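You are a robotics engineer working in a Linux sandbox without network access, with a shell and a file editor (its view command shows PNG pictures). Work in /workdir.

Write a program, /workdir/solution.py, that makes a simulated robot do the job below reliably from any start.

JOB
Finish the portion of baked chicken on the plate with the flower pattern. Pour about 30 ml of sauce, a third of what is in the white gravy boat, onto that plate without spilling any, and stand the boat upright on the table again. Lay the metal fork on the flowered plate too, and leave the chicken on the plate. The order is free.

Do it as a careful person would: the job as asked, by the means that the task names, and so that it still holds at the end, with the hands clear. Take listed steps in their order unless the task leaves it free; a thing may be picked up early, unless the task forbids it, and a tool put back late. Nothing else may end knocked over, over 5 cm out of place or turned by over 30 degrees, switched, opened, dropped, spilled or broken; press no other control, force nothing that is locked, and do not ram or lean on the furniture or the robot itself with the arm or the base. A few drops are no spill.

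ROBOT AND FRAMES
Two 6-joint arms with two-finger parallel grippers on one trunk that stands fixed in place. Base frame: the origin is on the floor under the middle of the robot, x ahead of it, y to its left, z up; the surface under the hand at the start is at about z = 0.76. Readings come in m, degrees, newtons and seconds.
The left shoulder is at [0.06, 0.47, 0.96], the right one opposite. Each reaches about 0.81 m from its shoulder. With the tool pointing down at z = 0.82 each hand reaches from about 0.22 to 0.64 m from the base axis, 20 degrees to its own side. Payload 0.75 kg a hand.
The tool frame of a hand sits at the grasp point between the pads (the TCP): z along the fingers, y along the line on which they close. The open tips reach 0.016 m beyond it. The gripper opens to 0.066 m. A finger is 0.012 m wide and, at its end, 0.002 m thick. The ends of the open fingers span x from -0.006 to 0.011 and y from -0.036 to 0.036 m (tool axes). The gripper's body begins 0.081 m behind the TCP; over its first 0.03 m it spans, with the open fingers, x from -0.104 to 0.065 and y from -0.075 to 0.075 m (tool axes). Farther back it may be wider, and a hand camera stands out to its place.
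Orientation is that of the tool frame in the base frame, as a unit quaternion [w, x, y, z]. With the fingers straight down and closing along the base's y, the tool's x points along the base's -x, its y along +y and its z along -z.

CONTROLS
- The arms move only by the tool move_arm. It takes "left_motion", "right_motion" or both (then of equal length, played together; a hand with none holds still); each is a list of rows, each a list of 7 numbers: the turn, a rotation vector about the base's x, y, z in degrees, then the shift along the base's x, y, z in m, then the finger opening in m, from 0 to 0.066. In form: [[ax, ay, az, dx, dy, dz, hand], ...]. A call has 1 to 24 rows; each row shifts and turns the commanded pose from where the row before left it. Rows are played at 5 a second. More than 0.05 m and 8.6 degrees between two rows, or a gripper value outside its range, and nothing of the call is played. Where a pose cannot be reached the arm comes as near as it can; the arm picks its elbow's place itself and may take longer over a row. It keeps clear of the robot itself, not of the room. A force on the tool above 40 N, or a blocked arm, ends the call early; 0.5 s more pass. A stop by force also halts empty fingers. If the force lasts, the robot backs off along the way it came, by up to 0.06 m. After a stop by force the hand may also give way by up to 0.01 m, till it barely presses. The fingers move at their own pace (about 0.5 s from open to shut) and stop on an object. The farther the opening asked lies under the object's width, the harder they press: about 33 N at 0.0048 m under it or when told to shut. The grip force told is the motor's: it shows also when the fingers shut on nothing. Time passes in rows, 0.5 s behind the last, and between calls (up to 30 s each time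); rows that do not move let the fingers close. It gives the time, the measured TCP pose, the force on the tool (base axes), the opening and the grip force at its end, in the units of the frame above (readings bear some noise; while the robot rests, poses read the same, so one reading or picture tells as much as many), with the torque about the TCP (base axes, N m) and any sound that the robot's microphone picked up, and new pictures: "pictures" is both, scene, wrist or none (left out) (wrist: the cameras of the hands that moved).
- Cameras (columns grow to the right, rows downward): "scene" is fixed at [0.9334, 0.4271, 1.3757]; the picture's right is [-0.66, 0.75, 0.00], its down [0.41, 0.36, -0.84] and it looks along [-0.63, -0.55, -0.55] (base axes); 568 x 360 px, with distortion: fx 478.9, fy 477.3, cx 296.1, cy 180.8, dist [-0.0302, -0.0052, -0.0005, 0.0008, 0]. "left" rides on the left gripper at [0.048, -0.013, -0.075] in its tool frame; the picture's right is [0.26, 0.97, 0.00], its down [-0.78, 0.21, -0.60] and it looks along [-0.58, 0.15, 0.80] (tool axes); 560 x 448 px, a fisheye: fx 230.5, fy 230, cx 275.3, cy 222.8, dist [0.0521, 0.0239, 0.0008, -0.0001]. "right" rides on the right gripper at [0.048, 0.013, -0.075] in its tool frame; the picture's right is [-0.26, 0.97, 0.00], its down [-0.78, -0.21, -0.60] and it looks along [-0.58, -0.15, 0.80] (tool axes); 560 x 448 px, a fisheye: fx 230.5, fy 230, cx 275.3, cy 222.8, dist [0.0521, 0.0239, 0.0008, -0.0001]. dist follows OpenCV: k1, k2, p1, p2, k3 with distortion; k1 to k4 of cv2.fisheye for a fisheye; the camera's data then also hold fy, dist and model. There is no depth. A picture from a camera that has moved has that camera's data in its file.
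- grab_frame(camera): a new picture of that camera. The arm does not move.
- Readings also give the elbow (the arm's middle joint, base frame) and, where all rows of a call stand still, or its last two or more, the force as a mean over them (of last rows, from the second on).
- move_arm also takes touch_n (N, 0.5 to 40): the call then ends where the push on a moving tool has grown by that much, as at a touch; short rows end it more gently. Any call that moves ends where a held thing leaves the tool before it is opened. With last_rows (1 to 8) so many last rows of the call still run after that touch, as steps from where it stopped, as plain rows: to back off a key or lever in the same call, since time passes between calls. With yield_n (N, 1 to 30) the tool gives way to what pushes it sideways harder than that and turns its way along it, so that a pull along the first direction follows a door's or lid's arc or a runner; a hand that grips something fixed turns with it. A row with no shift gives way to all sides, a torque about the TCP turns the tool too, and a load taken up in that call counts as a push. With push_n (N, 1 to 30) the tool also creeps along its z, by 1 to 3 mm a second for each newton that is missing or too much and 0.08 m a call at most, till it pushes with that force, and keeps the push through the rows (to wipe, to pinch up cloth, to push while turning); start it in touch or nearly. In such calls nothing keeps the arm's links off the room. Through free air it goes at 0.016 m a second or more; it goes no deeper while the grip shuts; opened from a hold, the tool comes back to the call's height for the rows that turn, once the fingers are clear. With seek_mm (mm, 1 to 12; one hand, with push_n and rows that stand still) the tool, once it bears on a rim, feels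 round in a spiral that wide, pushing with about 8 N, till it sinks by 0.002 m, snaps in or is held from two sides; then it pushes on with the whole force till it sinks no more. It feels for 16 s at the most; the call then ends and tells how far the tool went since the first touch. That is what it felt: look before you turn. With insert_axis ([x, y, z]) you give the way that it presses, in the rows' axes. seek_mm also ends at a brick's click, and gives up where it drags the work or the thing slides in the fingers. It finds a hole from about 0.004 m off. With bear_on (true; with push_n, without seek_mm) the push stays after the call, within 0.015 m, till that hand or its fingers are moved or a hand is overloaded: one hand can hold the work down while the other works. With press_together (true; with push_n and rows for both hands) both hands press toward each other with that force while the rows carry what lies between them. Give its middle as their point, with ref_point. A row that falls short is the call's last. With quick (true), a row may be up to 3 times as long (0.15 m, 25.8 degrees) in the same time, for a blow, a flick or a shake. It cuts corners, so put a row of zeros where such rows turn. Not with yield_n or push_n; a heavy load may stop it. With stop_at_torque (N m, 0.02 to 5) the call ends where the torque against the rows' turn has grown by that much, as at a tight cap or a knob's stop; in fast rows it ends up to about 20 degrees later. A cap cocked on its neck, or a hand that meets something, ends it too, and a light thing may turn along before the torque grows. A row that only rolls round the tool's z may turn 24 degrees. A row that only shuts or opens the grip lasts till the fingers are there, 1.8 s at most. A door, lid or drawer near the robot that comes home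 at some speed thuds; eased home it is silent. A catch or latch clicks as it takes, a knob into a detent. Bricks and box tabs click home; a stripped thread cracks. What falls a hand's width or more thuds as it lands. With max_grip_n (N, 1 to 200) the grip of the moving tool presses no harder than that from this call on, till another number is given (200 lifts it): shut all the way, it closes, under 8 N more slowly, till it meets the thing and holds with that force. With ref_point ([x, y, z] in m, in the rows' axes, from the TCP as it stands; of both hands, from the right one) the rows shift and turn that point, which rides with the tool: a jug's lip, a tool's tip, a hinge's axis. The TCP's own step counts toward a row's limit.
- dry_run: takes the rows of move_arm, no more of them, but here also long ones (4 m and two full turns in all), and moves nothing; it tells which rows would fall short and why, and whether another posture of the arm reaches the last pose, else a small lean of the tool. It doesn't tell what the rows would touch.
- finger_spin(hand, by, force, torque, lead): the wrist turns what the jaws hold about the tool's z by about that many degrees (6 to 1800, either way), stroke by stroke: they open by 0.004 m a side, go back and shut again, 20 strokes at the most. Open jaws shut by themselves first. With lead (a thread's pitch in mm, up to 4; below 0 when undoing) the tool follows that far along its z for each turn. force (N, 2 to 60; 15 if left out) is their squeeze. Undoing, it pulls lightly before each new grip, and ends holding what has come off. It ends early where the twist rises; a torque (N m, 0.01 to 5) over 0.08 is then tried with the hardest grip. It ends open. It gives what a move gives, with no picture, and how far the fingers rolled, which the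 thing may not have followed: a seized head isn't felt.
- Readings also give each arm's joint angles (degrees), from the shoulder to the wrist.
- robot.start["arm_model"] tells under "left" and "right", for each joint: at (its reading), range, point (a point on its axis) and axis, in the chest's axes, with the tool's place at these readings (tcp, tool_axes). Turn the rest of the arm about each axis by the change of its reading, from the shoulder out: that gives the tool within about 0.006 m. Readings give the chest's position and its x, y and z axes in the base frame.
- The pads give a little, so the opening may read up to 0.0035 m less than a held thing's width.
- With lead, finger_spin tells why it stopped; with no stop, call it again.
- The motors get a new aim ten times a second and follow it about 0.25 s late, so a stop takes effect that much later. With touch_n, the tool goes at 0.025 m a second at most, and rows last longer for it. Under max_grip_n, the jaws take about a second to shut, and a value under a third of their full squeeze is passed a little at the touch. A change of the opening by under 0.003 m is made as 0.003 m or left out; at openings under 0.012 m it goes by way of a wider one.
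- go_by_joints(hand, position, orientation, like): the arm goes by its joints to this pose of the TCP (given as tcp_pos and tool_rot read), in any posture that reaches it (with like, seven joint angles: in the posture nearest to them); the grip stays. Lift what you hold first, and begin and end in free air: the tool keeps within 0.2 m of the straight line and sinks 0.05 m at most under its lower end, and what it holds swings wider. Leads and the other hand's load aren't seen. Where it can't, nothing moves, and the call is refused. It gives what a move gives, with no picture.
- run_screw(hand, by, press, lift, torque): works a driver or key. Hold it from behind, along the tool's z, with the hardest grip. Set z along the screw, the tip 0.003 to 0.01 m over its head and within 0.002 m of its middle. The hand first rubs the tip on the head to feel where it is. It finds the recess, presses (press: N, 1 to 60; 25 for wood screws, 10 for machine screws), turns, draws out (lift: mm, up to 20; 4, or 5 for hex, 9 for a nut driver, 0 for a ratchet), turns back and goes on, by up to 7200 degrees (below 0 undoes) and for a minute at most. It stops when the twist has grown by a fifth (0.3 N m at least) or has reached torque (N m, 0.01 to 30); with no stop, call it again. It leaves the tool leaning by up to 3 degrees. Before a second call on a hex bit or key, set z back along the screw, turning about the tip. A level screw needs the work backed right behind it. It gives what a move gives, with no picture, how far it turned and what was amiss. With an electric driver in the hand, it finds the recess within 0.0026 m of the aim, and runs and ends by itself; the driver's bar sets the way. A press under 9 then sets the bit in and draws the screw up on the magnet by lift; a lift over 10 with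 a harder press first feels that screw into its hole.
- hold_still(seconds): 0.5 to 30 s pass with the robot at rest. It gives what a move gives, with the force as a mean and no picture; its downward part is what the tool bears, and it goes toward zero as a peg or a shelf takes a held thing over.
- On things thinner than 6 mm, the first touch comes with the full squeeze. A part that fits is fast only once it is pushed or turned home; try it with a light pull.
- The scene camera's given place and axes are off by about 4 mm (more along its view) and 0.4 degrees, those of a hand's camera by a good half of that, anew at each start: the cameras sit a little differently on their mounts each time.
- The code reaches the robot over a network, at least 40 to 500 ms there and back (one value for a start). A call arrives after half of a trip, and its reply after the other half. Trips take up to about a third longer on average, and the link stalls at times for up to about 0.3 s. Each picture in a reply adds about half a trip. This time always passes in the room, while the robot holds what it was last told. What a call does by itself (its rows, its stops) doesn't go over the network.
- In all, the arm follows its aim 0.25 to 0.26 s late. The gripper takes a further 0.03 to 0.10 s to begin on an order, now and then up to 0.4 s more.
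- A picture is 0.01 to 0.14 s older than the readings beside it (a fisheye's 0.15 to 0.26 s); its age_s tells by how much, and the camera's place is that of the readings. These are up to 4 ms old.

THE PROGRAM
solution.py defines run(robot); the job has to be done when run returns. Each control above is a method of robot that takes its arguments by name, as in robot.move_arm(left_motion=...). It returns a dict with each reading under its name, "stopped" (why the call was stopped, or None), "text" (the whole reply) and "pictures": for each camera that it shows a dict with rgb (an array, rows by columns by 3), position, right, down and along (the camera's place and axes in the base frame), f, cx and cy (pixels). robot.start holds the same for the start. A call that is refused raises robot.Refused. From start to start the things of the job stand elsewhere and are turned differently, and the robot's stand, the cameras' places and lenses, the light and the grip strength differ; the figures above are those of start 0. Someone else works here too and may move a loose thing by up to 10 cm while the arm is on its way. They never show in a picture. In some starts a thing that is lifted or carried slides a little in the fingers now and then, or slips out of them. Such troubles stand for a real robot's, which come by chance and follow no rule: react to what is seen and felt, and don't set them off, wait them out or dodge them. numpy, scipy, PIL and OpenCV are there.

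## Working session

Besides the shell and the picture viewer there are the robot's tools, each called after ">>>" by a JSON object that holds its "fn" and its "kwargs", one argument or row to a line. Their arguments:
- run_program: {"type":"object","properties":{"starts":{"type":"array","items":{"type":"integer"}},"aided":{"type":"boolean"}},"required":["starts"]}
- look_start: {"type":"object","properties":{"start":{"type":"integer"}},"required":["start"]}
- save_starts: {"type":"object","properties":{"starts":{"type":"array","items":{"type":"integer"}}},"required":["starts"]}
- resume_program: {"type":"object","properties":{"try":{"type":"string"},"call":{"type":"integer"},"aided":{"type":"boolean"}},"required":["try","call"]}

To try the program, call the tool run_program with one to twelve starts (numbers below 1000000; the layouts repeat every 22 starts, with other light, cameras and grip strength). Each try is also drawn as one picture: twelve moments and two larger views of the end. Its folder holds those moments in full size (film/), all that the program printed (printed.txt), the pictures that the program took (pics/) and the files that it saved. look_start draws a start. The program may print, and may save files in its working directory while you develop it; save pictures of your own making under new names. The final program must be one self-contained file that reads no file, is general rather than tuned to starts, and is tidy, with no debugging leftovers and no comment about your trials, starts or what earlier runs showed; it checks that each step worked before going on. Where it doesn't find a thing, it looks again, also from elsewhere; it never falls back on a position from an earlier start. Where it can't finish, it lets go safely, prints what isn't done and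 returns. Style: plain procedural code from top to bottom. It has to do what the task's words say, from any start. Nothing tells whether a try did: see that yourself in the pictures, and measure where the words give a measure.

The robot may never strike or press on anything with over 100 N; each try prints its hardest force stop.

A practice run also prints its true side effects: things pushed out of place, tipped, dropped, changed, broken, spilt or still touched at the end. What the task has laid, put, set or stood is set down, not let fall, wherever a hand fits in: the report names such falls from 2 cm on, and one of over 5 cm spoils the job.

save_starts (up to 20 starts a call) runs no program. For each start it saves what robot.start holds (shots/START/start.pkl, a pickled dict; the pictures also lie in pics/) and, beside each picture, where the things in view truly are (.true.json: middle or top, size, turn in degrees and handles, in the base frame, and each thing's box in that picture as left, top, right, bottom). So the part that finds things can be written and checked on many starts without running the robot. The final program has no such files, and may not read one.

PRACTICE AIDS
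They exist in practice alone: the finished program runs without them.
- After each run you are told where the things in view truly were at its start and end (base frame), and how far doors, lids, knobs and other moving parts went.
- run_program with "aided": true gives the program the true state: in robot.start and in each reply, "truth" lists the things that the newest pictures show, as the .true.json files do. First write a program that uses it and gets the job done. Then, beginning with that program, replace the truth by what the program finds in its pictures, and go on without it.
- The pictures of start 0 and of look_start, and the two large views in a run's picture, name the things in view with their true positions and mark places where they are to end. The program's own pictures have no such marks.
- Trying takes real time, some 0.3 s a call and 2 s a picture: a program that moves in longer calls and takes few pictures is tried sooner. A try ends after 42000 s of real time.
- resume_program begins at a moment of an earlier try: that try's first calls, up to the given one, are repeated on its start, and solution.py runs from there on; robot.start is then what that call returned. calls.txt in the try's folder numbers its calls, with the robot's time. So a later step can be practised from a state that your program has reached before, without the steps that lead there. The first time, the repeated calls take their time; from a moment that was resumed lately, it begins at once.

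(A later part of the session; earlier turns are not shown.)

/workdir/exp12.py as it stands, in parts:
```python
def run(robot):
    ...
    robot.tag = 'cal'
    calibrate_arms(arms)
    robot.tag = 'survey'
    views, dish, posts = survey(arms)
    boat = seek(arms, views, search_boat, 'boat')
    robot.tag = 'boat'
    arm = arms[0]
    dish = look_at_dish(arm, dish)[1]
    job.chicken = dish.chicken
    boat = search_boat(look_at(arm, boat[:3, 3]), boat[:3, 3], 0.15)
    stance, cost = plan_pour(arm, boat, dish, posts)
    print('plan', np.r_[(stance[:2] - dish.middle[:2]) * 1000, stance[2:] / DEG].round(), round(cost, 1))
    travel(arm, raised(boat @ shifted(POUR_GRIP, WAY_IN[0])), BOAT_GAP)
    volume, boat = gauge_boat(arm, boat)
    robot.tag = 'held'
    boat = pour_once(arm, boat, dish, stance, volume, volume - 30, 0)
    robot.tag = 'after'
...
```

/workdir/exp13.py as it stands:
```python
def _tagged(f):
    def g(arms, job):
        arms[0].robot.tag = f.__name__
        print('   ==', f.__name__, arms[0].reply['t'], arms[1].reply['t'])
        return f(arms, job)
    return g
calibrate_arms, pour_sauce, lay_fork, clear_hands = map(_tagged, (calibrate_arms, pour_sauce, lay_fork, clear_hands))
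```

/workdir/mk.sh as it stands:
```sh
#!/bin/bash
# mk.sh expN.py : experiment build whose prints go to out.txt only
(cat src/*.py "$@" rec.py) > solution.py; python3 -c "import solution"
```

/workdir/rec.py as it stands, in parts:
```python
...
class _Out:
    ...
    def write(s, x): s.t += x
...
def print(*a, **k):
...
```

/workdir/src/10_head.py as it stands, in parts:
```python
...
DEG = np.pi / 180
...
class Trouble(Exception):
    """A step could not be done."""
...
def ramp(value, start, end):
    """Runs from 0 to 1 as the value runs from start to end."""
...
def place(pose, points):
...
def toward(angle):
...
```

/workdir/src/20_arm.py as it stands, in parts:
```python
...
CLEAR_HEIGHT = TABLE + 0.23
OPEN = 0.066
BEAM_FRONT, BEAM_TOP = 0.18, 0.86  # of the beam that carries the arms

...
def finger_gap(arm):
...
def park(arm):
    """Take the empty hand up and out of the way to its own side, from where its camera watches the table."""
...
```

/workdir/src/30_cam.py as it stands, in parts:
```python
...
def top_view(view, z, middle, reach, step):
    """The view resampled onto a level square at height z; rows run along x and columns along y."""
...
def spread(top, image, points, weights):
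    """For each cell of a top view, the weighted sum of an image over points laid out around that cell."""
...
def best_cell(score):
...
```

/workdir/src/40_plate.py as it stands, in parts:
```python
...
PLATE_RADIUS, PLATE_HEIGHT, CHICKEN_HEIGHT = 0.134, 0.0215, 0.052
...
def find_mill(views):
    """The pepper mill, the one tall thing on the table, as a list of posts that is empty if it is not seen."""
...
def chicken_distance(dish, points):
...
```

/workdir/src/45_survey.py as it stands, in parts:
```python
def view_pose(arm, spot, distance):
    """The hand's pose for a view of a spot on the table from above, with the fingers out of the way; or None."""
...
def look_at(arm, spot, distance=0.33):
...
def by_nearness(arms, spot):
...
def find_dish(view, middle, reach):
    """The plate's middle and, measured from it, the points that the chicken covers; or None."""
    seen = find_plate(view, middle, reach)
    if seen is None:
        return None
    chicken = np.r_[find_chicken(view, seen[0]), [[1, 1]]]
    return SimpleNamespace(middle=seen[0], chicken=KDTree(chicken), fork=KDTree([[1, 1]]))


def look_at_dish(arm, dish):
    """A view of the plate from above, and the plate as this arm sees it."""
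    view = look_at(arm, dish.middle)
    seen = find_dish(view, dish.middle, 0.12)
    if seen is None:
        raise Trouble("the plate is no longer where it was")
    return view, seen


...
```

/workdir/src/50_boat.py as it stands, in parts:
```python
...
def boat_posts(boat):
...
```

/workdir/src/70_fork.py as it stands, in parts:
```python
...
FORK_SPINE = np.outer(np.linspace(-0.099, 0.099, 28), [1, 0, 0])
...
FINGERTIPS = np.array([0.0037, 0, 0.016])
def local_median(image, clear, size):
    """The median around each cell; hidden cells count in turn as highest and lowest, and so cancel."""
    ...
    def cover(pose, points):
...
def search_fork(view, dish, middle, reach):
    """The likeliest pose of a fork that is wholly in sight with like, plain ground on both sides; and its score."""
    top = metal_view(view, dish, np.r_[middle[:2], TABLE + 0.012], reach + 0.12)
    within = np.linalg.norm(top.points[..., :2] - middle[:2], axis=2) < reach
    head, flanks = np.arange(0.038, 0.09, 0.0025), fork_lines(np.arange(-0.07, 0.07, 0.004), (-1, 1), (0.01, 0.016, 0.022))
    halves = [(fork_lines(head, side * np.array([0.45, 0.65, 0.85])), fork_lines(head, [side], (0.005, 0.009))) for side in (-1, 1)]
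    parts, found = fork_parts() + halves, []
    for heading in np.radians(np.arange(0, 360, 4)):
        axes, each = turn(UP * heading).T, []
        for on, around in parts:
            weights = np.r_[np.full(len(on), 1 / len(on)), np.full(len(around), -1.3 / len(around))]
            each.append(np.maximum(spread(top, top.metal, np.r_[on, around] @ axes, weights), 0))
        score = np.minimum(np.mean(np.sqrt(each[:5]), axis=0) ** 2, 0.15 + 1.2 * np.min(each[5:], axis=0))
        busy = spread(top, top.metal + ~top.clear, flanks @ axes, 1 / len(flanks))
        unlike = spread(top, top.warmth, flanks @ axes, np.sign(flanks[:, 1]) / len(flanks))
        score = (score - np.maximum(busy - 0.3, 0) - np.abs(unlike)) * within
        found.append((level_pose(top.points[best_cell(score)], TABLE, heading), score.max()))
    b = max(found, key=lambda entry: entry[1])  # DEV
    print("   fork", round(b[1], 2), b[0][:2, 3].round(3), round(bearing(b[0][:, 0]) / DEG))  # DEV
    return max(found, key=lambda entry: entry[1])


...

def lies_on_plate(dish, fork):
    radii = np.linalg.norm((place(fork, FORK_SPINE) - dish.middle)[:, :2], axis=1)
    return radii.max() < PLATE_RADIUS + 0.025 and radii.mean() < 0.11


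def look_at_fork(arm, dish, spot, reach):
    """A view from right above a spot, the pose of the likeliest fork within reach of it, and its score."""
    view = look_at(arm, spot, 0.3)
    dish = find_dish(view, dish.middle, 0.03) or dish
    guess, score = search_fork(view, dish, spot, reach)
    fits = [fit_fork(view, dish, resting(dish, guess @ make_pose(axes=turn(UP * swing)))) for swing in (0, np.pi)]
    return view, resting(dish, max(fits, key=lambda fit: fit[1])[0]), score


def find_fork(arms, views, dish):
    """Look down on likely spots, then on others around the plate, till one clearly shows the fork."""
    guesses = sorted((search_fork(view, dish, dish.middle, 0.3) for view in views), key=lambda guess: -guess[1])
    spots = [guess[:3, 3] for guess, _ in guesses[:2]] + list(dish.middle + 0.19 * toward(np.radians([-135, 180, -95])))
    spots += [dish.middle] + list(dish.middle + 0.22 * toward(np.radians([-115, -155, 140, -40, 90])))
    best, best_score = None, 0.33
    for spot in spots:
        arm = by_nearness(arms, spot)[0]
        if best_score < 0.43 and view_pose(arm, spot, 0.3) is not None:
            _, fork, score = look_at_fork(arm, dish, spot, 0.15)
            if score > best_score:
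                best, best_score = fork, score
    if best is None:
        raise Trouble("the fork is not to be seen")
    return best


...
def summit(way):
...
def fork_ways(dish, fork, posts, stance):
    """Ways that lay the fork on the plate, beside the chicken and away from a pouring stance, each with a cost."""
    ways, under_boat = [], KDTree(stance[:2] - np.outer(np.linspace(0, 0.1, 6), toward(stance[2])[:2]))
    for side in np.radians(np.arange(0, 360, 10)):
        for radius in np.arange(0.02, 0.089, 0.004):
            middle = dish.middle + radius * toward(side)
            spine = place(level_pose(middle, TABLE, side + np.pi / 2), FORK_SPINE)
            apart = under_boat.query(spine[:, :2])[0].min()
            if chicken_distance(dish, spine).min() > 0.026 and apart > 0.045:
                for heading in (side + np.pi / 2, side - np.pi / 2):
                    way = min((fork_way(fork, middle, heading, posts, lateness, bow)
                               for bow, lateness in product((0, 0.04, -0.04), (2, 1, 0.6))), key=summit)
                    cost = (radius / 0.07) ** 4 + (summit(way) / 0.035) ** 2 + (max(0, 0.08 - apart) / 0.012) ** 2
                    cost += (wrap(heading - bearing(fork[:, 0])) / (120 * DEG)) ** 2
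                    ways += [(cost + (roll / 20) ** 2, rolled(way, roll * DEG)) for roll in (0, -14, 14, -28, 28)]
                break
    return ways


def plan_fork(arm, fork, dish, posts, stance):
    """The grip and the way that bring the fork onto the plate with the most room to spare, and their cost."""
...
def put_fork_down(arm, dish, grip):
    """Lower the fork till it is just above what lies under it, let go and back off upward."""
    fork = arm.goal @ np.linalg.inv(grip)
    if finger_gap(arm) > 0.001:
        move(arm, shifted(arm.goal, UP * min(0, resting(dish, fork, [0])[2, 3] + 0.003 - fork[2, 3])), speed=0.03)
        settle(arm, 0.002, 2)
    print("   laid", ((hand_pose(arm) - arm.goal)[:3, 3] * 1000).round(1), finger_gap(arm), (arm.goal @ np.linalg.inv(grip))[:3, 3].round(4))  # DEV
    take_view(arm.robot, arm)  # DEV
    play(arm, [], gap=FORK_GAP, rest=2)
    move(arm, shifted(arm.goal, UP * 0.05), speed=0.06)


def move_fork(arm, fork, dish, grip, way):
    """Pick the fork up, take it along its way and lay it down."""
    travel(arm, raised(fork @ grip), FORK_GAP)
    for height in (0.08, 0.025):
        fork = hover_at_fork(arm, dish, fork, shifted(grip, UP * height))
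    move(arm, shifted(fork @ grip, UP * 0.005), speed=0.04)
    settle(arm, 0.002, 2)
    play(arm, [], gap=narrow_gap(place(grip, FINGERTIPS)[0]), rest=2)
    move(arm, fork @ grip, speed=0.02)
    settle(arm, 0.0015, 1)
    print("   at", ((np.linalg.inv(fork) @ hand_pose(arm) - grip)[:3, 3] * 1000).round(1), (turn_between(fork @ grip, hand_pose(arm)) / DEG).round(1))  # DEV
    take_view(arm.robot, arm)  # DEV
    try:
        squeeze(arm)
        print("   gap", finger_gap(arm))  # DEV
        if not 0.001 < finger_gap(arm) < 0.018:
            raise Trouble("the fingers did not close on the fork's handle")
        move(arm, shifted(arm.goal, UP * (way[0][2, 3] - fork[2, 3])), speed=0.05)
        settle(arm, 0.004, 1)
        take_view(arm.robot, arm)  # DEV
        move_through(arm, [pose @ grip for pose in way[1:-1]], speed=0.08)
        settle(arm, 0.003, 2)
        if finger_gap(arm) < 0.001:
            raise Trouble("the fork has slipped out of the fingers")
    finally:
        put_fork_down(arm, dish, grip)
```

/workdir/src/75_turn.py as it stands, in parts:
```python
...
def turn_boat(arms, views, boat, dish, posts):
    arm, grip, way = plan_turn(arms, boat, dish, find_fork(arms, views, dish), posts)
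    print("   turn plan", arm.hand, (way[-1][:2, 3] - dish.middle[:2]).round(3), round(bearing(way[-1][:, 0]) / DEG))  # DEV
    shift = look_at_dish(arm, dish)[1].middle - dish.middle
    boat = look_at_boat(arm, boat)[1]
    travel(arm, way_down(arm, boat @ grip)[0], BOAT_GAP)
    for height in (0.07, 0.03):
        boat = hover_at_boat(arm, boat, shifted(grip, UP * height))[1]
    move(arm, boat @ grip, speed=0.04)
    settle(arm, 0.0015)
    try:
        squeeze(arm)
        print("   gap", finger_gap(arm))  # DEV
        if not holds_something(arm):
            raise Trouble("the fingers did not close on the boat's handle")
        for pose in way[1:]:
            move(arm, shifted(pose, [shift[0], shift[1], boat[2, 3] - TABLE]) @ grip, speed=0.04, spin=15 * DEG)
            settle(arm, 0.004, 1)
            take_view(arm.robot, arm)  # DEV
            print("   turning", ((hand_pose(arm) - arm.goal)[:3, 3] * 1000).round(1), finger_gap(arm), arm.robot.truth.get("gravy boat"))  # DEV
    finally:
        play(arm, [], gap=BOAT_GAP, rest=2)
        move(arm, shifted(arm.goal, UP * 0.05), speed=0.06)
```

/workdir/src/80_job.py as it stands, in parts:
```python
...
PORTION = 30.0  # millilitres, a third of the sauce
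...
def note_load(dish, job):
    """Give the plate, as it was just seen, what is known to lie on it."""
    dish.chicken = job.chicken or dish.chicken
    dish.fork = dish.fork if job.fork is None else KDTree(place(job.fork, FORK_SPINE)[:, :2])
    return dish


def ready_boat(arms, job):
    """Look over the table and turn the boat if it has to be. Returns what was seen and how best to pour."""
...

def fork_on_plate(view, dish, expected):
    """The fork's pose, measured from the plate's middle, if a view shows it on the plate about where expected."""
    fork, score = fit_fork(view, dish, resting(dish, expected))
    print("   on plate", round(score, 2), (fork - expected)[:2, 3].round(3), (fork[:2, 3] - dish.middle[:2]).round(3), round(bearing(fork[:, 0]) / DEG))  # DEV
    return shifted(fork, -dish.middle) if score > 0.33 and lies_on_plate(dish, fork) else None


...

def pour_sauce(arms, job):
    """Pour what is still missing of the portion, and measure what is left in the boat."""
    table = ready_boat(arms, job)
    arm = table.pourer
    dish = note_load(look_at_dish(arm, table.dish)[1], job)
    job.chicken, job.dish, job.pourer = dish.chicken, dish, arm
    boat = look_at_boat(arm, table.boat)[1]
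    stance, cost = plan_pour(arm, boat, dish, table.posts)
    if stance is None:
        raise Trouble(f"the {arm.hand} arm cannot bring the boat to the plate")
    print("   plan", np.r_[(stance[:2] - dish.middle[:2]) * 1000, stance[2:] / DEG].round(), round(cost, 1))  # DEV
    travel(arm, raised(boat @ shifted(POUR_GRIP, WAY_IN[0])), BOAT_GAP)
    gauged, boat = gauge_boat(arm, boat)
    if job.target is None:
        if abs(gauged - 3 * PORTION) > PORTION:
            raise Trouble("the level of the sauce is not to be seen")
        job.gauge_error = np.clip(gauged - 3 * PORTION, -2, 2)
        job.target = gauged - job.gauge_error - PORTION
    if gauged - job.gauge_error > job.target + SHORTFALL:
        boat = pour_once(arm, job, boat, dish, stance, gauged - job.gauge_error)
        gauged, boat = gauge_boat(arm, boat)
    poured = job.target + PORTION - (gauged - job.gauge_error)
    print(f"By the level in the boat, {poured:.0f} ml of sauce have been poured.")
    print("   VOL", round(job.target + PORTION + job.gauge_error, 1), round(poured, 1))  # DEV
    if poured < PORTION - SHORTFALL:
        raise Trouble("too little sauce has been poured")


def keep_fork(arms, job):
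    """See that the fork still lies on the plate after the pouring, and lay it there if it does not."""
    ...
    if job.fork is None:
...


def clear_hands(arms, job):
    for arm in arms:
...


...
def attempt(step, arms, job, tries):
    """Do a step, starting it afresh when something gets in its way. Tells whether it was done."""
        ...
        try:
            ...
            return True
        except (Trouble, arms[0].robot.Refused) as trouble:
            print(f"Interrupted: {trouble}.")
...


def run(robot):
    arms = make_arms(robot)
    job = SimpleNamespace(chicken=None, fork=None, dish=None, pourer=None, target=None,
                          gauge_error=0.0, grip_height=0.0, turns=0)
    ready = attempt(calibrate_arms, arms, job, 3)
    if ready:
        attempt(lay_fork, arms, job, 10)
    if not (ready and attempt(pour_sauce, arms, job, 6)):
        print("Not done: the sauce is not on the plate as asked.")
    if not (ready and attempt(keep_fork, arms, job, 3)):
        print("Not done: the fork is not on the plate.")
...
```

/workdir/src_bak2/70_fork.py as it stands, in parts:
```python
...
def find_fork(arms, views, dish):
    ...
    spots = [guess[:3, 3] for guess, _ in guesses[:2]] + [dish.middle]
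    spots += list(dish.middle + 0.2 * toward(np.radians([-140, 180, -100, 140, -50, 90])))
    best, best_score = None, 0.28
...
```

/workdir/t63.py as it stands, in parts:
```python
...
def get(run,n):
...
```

```bash
cd /workdir; rm -rf src_bak3; cp -r src src_bak3; python3 - <<'E'
import re
def sub(f,a,b):
    s=open(f).read(); assert s.count(a)==1,(f,a,s.count(a)); open(f,'w').write(s.replace(a,b))
F='src/70_fork.py'
s=open(F).read()
a=s.index("def lies_on_plate");b=s.index("def look_at_fork")
s=s[:a]+'''def bare_china(dish, top):
    """The cells of a top view of the plate that neither the fingers nor food cover."""
    on_plate = np.linalg.norm((top.points - dish.middle)[..., :2], axis=2) < PLATE_RADIUS
    fingers = cv2.morphologyEx(1.0 * (top.light < np.median(top.light[on_plate]) - 0.9), cv2.MORPH_OPEN, np.ones((3, 3)))
    return on_plate & top.clear & (fingers == 0) & (top.warmth < np.percentile(top.warmth[on_plate], 30) + 0.45)


def see_fork_on_plate(earlier, dish):
    """Points along the fork, from the plate's middle, if it shows there as a dark streak that is new; or None."""
    before, top = (top_view(seen.view, seen.middle[2], seen.middle, PLATE_RADIUS, 0.002) for seen in (earlier, dish))
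    china = cv2.morphologyEx(1.0 * (bare_china(earlier, before) & bare_china(dish, top)), cv2.MORPH_CLOSE, np.ones((3, 3)))
    china = cv2.erode(china, np.ones((5, 5)), borderValue=0) > 0
    darker = cv2.erode(cv2.GaussianBlur(before.light, (0, 0), 0.8), np.ones((3, 3))) - cv2.GaussianBlur(top.light, (0, 0), 0.8)
    streak = ramp(darker - local_median(darker, china, 35), 0.08, 0.22) * china
    evidence, found = 1.5 * cv2.dilate(streak, np.ones((3, 3))) - 0.5 * china, []
    radius = np.linalg.norm((top.points - dish.middle)[..., :2], axis=2)
    for heading in np.radians(np.arange(0, 180, 3)):
        spine = np.outer(np.arange(-0.096, 0.097, 0.002), toward(heading))
        flanks = np.concatenate([spine + side * toward(heading + np.pi / 2) for side in (-0.02, 0.02)])
        score = spread(top, evidence, spine, 1 / len(spine)) - spread(top, streak, flanks, 1 / len(flanks))
        cell = best_cell(score - 3 * np.maximum(radius - 0.09, 0))
        found.append((score[cell], radius[cell], (spine + top.points[cell] - dish.middle)[:, :2]))
    score, radius, points = max(found, key=lambda entry: entry[0] - 3 * max(entry[1] - 0.09, 0))
    print("   on plate", round(score, 2), round(radius, 3), points.mean(0).round(3))  # DEV
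    return points if score > 0.28 and radius < 0.115 else None


'''+s[b:]
open(F,'w').write(s)
sub(F,'''    """The likeliest pose of a fork that is wholly in sight with like, plain ground on both sides; and its score."""''',
      '''    """The likeliest pose of a fork beside the plate, wholly in sight with like, plain ground on both sides; and its score."""''')
sub(F,'''    within = np.linalg.norm(top.points[..., :2] - middle[:2], axis=2) < reach
''','''    within = np.linalg.norm(top.points[..., :2] - middle[:2], axis=2) < reach
    within &= np.linalg.norm((top.points - dish.middle)[..., :2], axis=2) > 0.11
''')
sub(F,"    spots += [dish.middle] + list(","    spots += list(")
sub(F,"if finger_gap(arm) > 0.001:","if finger_gap(arm) > SHUT:")
sub(F,"if not 0.001 < finger_gap(arm) < 0.018:","if not SHUT < finger_gap(arm) < 0.018:")
sub(F,"if finger_gap(arm) < 0.001:","if finger_gap(arm) < SHUT:")
sub('src/20_arm.py',"OPEN = 0.066\n","OPEN, SHUT = 0.066, 0.0004\n")
sub('src/45_survey.py',"return SimpleNamespace(middle=seen[0], chicken","return SimpleNamespace(view=view, middle=seen[0], chicken")
J='src/80_job.py'
s=open(J).read()
a=s.index("def fork_on_plate");b=s.index("def pour_sauce")
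s=s[:a]+'''def fetch_fork(arms, job):
    """Find the fork and bring it onto the plate with the arm that does it best."""
    table = ready_boat(arms, job)
    guess, plans = find_fork(arms, table.views, table.dish), []
    for arm in by_nearness(arms, guess[:3, 3]):
        if view_pose(arm, guess[:3, 3], 0.3) is None or view_pose(arm, table.dish.middle, 0.33) is None:
            continue
        dish = note_load(look_at_dish(arm, table.dish), job)
        view, fork, score = look_at_fork(arm, dish, guess[:3, 3], 0.03)
        if score > 0.2:
            posts = find_mill(table.views + [view, dish.view]) + boat_posts(table.boat)
            plan, cost = plan_fork(arm, fork, dish, posts, table.stance)
            print("   fork plan", arm.hand, round(cost, 1), plan and (place(plan[0], FINGERTIPS).round(3), (np.arcsin(plan[0][:2, 2]) / DEG).round(), (plan[1][-1][:2, 3] - dish.middle[:2]).round(3), round(summit(plan[1]), 3)))  # DEV
            plans += [(cost, arm, fork, dish, *plan)] if plan else []
            if cost < 14:
                break
    if not plans:
        raise Trouble("no arm can bring the fork to the plate")
    _, arm, fork, dish, grip, way = min(plans, key=lambda plan: plan[0])
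    job.fetcher, job.dish_without_fork = arm, dish
    park(arm.other)
    move_fork(arm, fork, dish, grip, way)


def fork_is_laid(job):
    """Look at the plate with the arm that last went for the fork, and note where the fork lies on it."""
    if job.fetcher is not None:
        job.fork = see_fork_on_plate(job.dish_without_fork, look_at_dish(job.fetcher, job.dish_without_fork))
    return job.fork is not None


def lay_fork(arms, job):
    if not fork_is_laid(job):
        fetch_fork(arms, job)
        if not fork_is_laid(job):
            raise Trouble("the fork is not to be seen where it was laid")


'''+s[b:]
a=s.index("def keep_fork");b=s.index("def clear_hands")
s=s[:a]+s[b:]
open(J,'w').write(s)
sub(J,"KDTree(place(job.fork, FORK_SPINE)[:, :2])","KDTree(job.fork)")
sub(J,"note_load(look_at_dish(arm, table.dish)[1], job)","note_load(look_at_dish(arm, table.dish), job)")
sub(J,"job.chicken, job.dish, job.pourer = dish.chicken, dish, arm","job.chicken = dish.chicken")
sub(J,"poured = job.target + PORTION - (gauged - job.gauge_error)","poured = max(0, job.target + PORTION - (gauged - job.gauge_error))")
sub(J,"fork=None, dish=None, pourer=None, target=None,","fork=None, fetcher=None, dish_without_fork=None, target=None,")
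sub(J,"except (Trouble, arms[0].robot.Refused) as trouble:","except (Trouble, ValueError, arms[0].robot.Refused) as trouble:")
sub(J,'''    if ready:
        attempt(lay_fork, arms, job, 10)
''','''    laid = ready and attempt(lay_fork, arms, job, 7)
''')
sub(J,"if not (ready and attempt(keep_fork, arms, job, 3)):","if not (laid and attempt(lay_fork, arms, job, 2)):")
sub('src/75_turn.py',"look_at_dish(arm, dish)[1].middle","look_at_dish(arm, dish).middle")
sub('src/45_survey.py','''    """A view of the plate from above, and the plate as this arm sees it."""
    view = look_at(arm, dish.middle)
    seen = find_dish(view, dish.middle, 0.12)
''','''    """The plate as this arm sees it from above."""
    seen = find_dish(look_at(arm, dish.middle), dish.middle, 0.12)
''')
sub('src/45_survey.py',"    return view, seen\n","    return seen\n")
sub('src/45_survey.py','''"""The plate's middle and, measured from it, the points that the chicken covers; or None."""''','''"""The plate in a view: its middle and, measured from that, the points that the chicken and fork cover; or None."""''')
E
grep -n "look_at_dish\|job\.dish\b\|job.pourer" src/*.py; cat t60.py; cat src/50_boat.py | sed -n 60,112p
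```

```text
src/45_survey.py:51:def look_at_dish(arm, dish):
src/75_turn.py:55:    shift = look_at_dish(arm, dish).middle - dish.middle
src/80_job.py:38:        dish = note_load(look_at_dish(arm, table.dish), job)
src/80_job.py:58:        job.fork = see_fork_on_plate(job.dish_without_fork, look_at_dish(job.fetcher, job.dish_without_fork))
src/80_job.py:73:    dish = note_load(look_at_dish(arm, table.dish), job)
exec(open('t55.py').read().split('for s in map')[0])
def scene(s):
    st,T=shot(s);arms=make_arms(SimpleNamespace(start=st))
    P=np.array(T['flowered plate']['centre'])+[0,0,.01];dish=SimpleNamespace(middle=P,chicken=KDTree(ch),fork=KDTree([[1,1]]));b=T['gravy boat'];B=level_pose(b['centre'],TABLE,(b['yaw']+180)*DEG)
    if s in(4,12): B=level_pose(P[:2]+[-.2,.1],TABLE,-75*DEG)
    f=T['dinner fork'];F=level_pose(f['centre'],TABLE,f['yaw']*DEG)
    return arms,dish,B,F,[[P[0]-.13,P[1]-.245,.026,.18]],(pan+[*P[:2],0,0]).tolist()
def tell(s,arms,dish,B,F,mill,panp,stn,again=True):
    t=time.time();P=dish.middle;R=[]
    for a in by_nearness(arms,F[:3,3]):
        plan,c=plan_fork(a,F,dish,mill+boat_posts(B),stn)
        if plan:R.append((c,a,plan))
        if c<14:break
    if not R: print(s,(F[:2,3]-P[:2]).round(3),round(bearing(F[:,0])/DEG),'NONE',round(time.time()-t),flush=True);return
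    c,a,(grip,W)=min(R,key=lambda r:r[0]);G=W[-1];o=''
    other=[[P[0]-.22,P[1]-.25,.021,.088],[P[0],P[1]-.27,.04,.092],[P[0]+.115,P[1]-.26,.04,.092]];H=[w@grip for w in [F]+W]
    if again:
        d2=SimpleNamespace(middle=P,chicken=dish.chicken,fork=KDTree(place(G,FORK_SPINE)[:,:2]-P[:2]));s2,c2=plan_pour(arms[0],B,d2,mill+panp);gp=pitch(-SEAT_TURN,PINCH)@POUR_GRIP
        lip=place(hand_at(d2,gp,tilted(s2,42*DEG))@np.linalg.inv(gp),BOAT_LIP)[2]-TABLE
        o=f'pour {((stn[:2]-P[:2])*1000).round()} {stn[2]/DEG:.0f} -> {((s2[:2]-P[:2])*1000).round()} {s2[2]/DEG:.0f} c{c2:.1f} lip{lip:.3f} fd{fork_distance(d2,s2[:2]):.3f}'
    print(s,(F[:2,3]-P[:2]).round(2),f'{a.hand[0]} c{c:.1f} x{place(grip,FINGERTIPS)[0]*1000:.0f} {(np.arcsin(grip[:2,2])/DEG).round()} at{bearing(G[:2,3]-P[:2])/DEG:.0f}/{np.linalg.norm(G[:2,3]-P[:2])*1000:.0f} roll{np.arcsin(G[2,1])/DEG:.0f} H{summit(W)*1000:.0f} mill{min(hand_clearance(p,FORK_GAP,mill) for p in H)*1000:.0f} oth{min(hand_clearance(p,FORK_GAP,other) for p in H)*1000:.0f}',o,round(time.time()-t),flush=True)
if __name__=='__main__':
  for s in map(int,sys.argv[1:]):
    arms,dish,B,F,mill,panp=scene(s);stn=plan_pour(arms[0],B,dish,mill+panp)[0];tell(s,arms,dish,B,F,mill,panp,stn)
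    def outline(change):
        points, tangents = boat_outline(place(np.linalg.inv(moved(change)), view.pose[:3, 3]))
        return lambda other: place(moved(other), points), tangents @ moved(change)[:3, :3].T

    change, _, share = fit_outline(view, view.white, outline, spread_of, reach)
    return moved(change), share


def search_boat(view, middle, reach):
    """The pose of a standing boat: a rim of its shape, with a handle, that has sauce inside and not on it."""
    top = top_view(view, TABLE + BOAT_HEIGHT, middle, reach + 0.1, 0.0025)
    edges, sauce = edge_field(top), 1.0 * (sample(view.sauce, top.pixels) > 0.7)
    points, tangents = boat_outline(UP)
    hollow = boat_wall(ANGLES[::3], np.linspace(0.2, 0.9, 6)[:, None], 1, 0).reshape(-1, 3)
    found = []
    for heading in np.radians(np.arange(0, 360, 6)):
        axes = turn(UP * heading).T
        score = match_outline(top, edges, points @ axes, np.cross(tangents, UP) @ axes)
        score *= np.minimum(spread(top, sauce, hollow @ axes, 1 / len(hollow)) / 0.1, 1)
        score *= np.maximum(1 - 3 * spread(top, sauce, BOAT_RIM @ axes, 1 / len(BOAT_RIM)), 0)
        found.append((score.max(), heading, top.points[best_cell(score)]))
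    score, heading, xy = max(found, key=lambda f: f[0])
    other = max((f for f in found if np.cos(f[1] - heading) < -0.9), key=lambda f: f[0])
    fits = [fit_boat(view, level_pose(xy, TABLE, heading), [0.01, 0.01, 0.08, 0.006, 0.006, 0.003], 8)
            for _, heading, xy in ((score, heading, xy), other)]
    boat, share = max(fits, key=lambda f: f[1])
    print("   boat", round(score, 2), round(other[0], 2), [round(f[1], 2) for f in fits], boat[:3, 3].round(4), round(bearing(boat[:, 0]) / DEG, 1))  # DEV
    return boat if score > 0.4 and share > 0.62 else None


def look_at_boat(arm, boat):
    """A view of the boat from above, and its pose as this arm sees it."""
    view = look_at(arm, boat[:3, 3])
    seen = search_boat(view, boat[:3, 3], 0.15)
    if seen is None:
        raise Trouble("the boat is no longer where it was")
    return view, standing(seen)


def find_pan(views, dish, boat):
    """Posts for the pan, from the sauce and food that lie right under a camera, outside the plate and the boat."""
    posts = []
    for view in views:
        top = top_view(view, TABLE + 0.03, view.pose[:3, 3], 0.26, 0.006)
        food = top.clear & (sample(view.sauce, top.pixels) > 0.55)
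        food &= np.linalg.norm((top.points - dish.middle)[..., :2], axis=2) > PLATE_RADIUS + 0.02
        food &= np.linalg.norm(place(np.linalg.inv(boat), top.points)[..., :2] / [0.11, 0.07], axis=2) > 1
        food = cv2.morphologyEx(food.astype(np.uint8), cv2.MORPH_OPEN, np.ones((3, 3), np.uint8))[::2, ::2]
        border = food > cv2.erode(food, np.ones((3, 3), np.uint8))
        posts += [[x, y, 0.022, 0.056] for x, y, _ in top.points[::2, ::2][border]]
    return posts
```

```bash
cd /workdir; (python3 t60.py 0 3 7 12 > a.txt &) ; sleep 1; python3 - <<'E'
def sub(f,a,b):
    s=open(f).read(); assert s.count(a)==1,(f,a,s.count(a)); open(f,'w').write(s.replace(a,b))
import time; time.sleep(3)
F='src/70_fork.py'
sub(F,"if chicken_distance(dish, spine).min() > 0.026 and apart > 0.045:","if np.all(chicken_distance(dish, spine) > margins) and apart > 0.045:")
sub(F,"    for side in np.radians(np.arange(0, 360, 10)):\n        for radius in np.arange(0.02, 0.089","    margins = np.interp(FORK_SPINE[:, 0], [-0.05, -0.03, 0.03, 0.05], [0.018, 0.027, 0.027, 0.018])\n    for side in np.radians(np.arange(0, 360, 10)):\n        for radius in np.arange(0.02, 0.089")
E
python3 t60.py 0 3 7 12 > b.txt; sleep 2; grep -v "^  " a.txt b.txt
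```

```text
a.txt:81
a.txt:0 [-0.21 -0.11] r c5.5 x-30 [-0.  0.] at-140/80 roll14 H38 mill73 oth84 pour [-28.  21.] -66 -> [-28.  21.] -66 c6.3 lip0.060 fd0.072 3
a.txt:3 [-0.15 -0.19] r c13.0 x5 [-24.  27.] at-140/80 roll0 H38 mill16 oth27 pour [-28.  21.] -58 -> [-28.  21.] -58 c5.5 lip0.060 fd0.072 3
a.txt:7 [-0.23 -0.1 ] r c6.4 x-15 [-0.  0.] at-130/84 roll14 H38 mill53 oth53 pour [-28.  21.] -66 -> [-28.  21.] -66 c6.3 lip0.060 fd0.082 4
a.txt:12 [-0.14 -0.17] r c11.1 x-15 [-24.  22.] at-150/76 roll0 H38 mill18 oth37 pour [-21.  28.] -59 -> [-21.  28.] -59 c5.7 lip0.060 fd0.072 4
b.txt:81
b.txt:0 [-0.21 -0.11] r c5.5 x-30 [-0.  0.] at-140/80 roll14 H38 mill73 oth84 pour [-28.  21.] -66 -> [-28.  21.] -66 c6.3 lip0.060 fd0.072 3
b.txt:3 [-0.15 -0.19] r c13.0 x5 [-24.  27.] at-140/80 roll0 H38 mill16 oth27 pour [-28.  21.] -58 -> [-28.  21.] -58 c5.5 lip0.060 fd0.072 4
b.txt:7 [-0.23 -0.1 ] r c6.4 x-15 [-0.  0.] at-130/84 roll14 H38 mill53 oth53 pour [-28.  21.] -66 -> [-28.  21.] -66 c6.3 lip0.060 fd0.082 5
b.txt:12 [-0.14 -0.17] r c11.1 x-15 [-24.  22.] at-150/76 roll0 H38 mill18 oth37 pour [-21.  28.] -59 -> [-21.  28.] -59 c5.7 lip0.060 fd0.072 4
```

```bash
cd /workdir; python3 - <<'E'
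def sub(f,a,b):
    s=open(f).read(); assert s.count(a)==1,(f,a,s.count(a)); open(f,'w').write(s.replace(a,b))
F='src/70_fork.py'
sub(F,"if np.all(chicken_distance(dish, spine) > margins) and apart > 0.045:","if chicken_distance(dish, spine).min() > 0.025 and apart > 0.045:")
sub(F,"    margins = np.interp(FORK_SPINE[:, 0], [-0.05, -0.03, 0.03, 0.05], [0.018, 0.027, 0.027, 0.018])\n","")
E
cat > t65.py <<'E'
from t63 import *
import io,contextlib
res=[]
for run in sorted({d.run for d in D}):
    S=[]
    for d in [d for d in D if d.run==run]:
        v,dish,_=get(int(run[9:]),d.n)
        if dish: dish.r=np.linalg.norm((np.array(d.fork['centre'])-d.plate)[:2]);dish.d=d;S.append(dish)
    for b in [s for s in S if s.r>.15]:
      for s in S:
        if s is not b and s.d.hand==b.d.hand:
            o=io.StringIO()
            with contextlib.redirect_stdout(o): r=see_fork_on_plate(b,s)
            res.append((s.r>.15,r is not None,float(o.getvalue().split()[2]),run[9:],s.d.n,o.getvalue().strip(),round(s.r,3)))
res.sort()
for r in res[:8]+[r for r in res if r[0]]: print(r)
print(len(res))
E
python3 t65.py; python3 -m pyflakes --version; ./mk.sh exp13.py
```

```text
(np.False_, False, 0.28, '26', 245, 'on plate 0.28 0.092 [ 0.038 -0.084]', np.float64(0.091))
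(np.False_, True, 0.31, '34', 172, 'on plate 0.31 0.095 [ 0.01  -0.094]', np.float64(0.095))
(np.False_, True, 0.48, '34', 152, 'on plate 0.48 0.098 [-0.068 -0.07 ]', np.float64(0.095))
(np.False_, True, 0.5, '25', 163, 'on plate 0.5 0.09 [-0.054 -0.072]', np.float64(0.083))
(np.False_, True, 0.52, '25', 84, 'on plate 0.52 0.092 [-0.046 -0.08 ]', np.float64(0.083))
(np.False_, True, 0.52, '25', 173, 'on plate 0.52 0.09 [-0.054 -0.072]', np.float64(0.083))
(np.False_, True, 0.57, '34', 212, 'on plate 0.57 0.096 [-0.072 -0.064]', np.float64(0.095))
(np.False_, True, 0.59, '25', 175, 'on plate 0.59 0.088 [-0.05  -0.072]', np.float64(0.083))
(np.True_, False, 0.01, '35', 56, 'on plate 0.01 0.082 [ 0.082 -0.006]', np.float64(0.184))
(np.True_, False, 0.04, '35', 36, 'on plate 0.04 0.087 [ 0.086 -0.01 ]', np.float64(0.236))
(np.True_, False, 0.05, '22', 63, 'on plate 0.05 0.091 [ 0.09  -0.012]', np.float64(0.241))
(np.True_, False, 0.05, '26', 145, 'on plate 0.05 0.089 [ 0.088 -0.01 ]', np.float64(0.225))
(np.True_, False, 0.06, '22', 36, 'on plate 0.06 0.086 [ 0.084 -0.02 ]', np.float64(0.24))
(np.True_, False, 0.07, '26', 110, 'on plate 0.07 0.09 [ 0.076 -0.048]', np.float64(0.22))
58
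python3.13: No module named pyflakes
```

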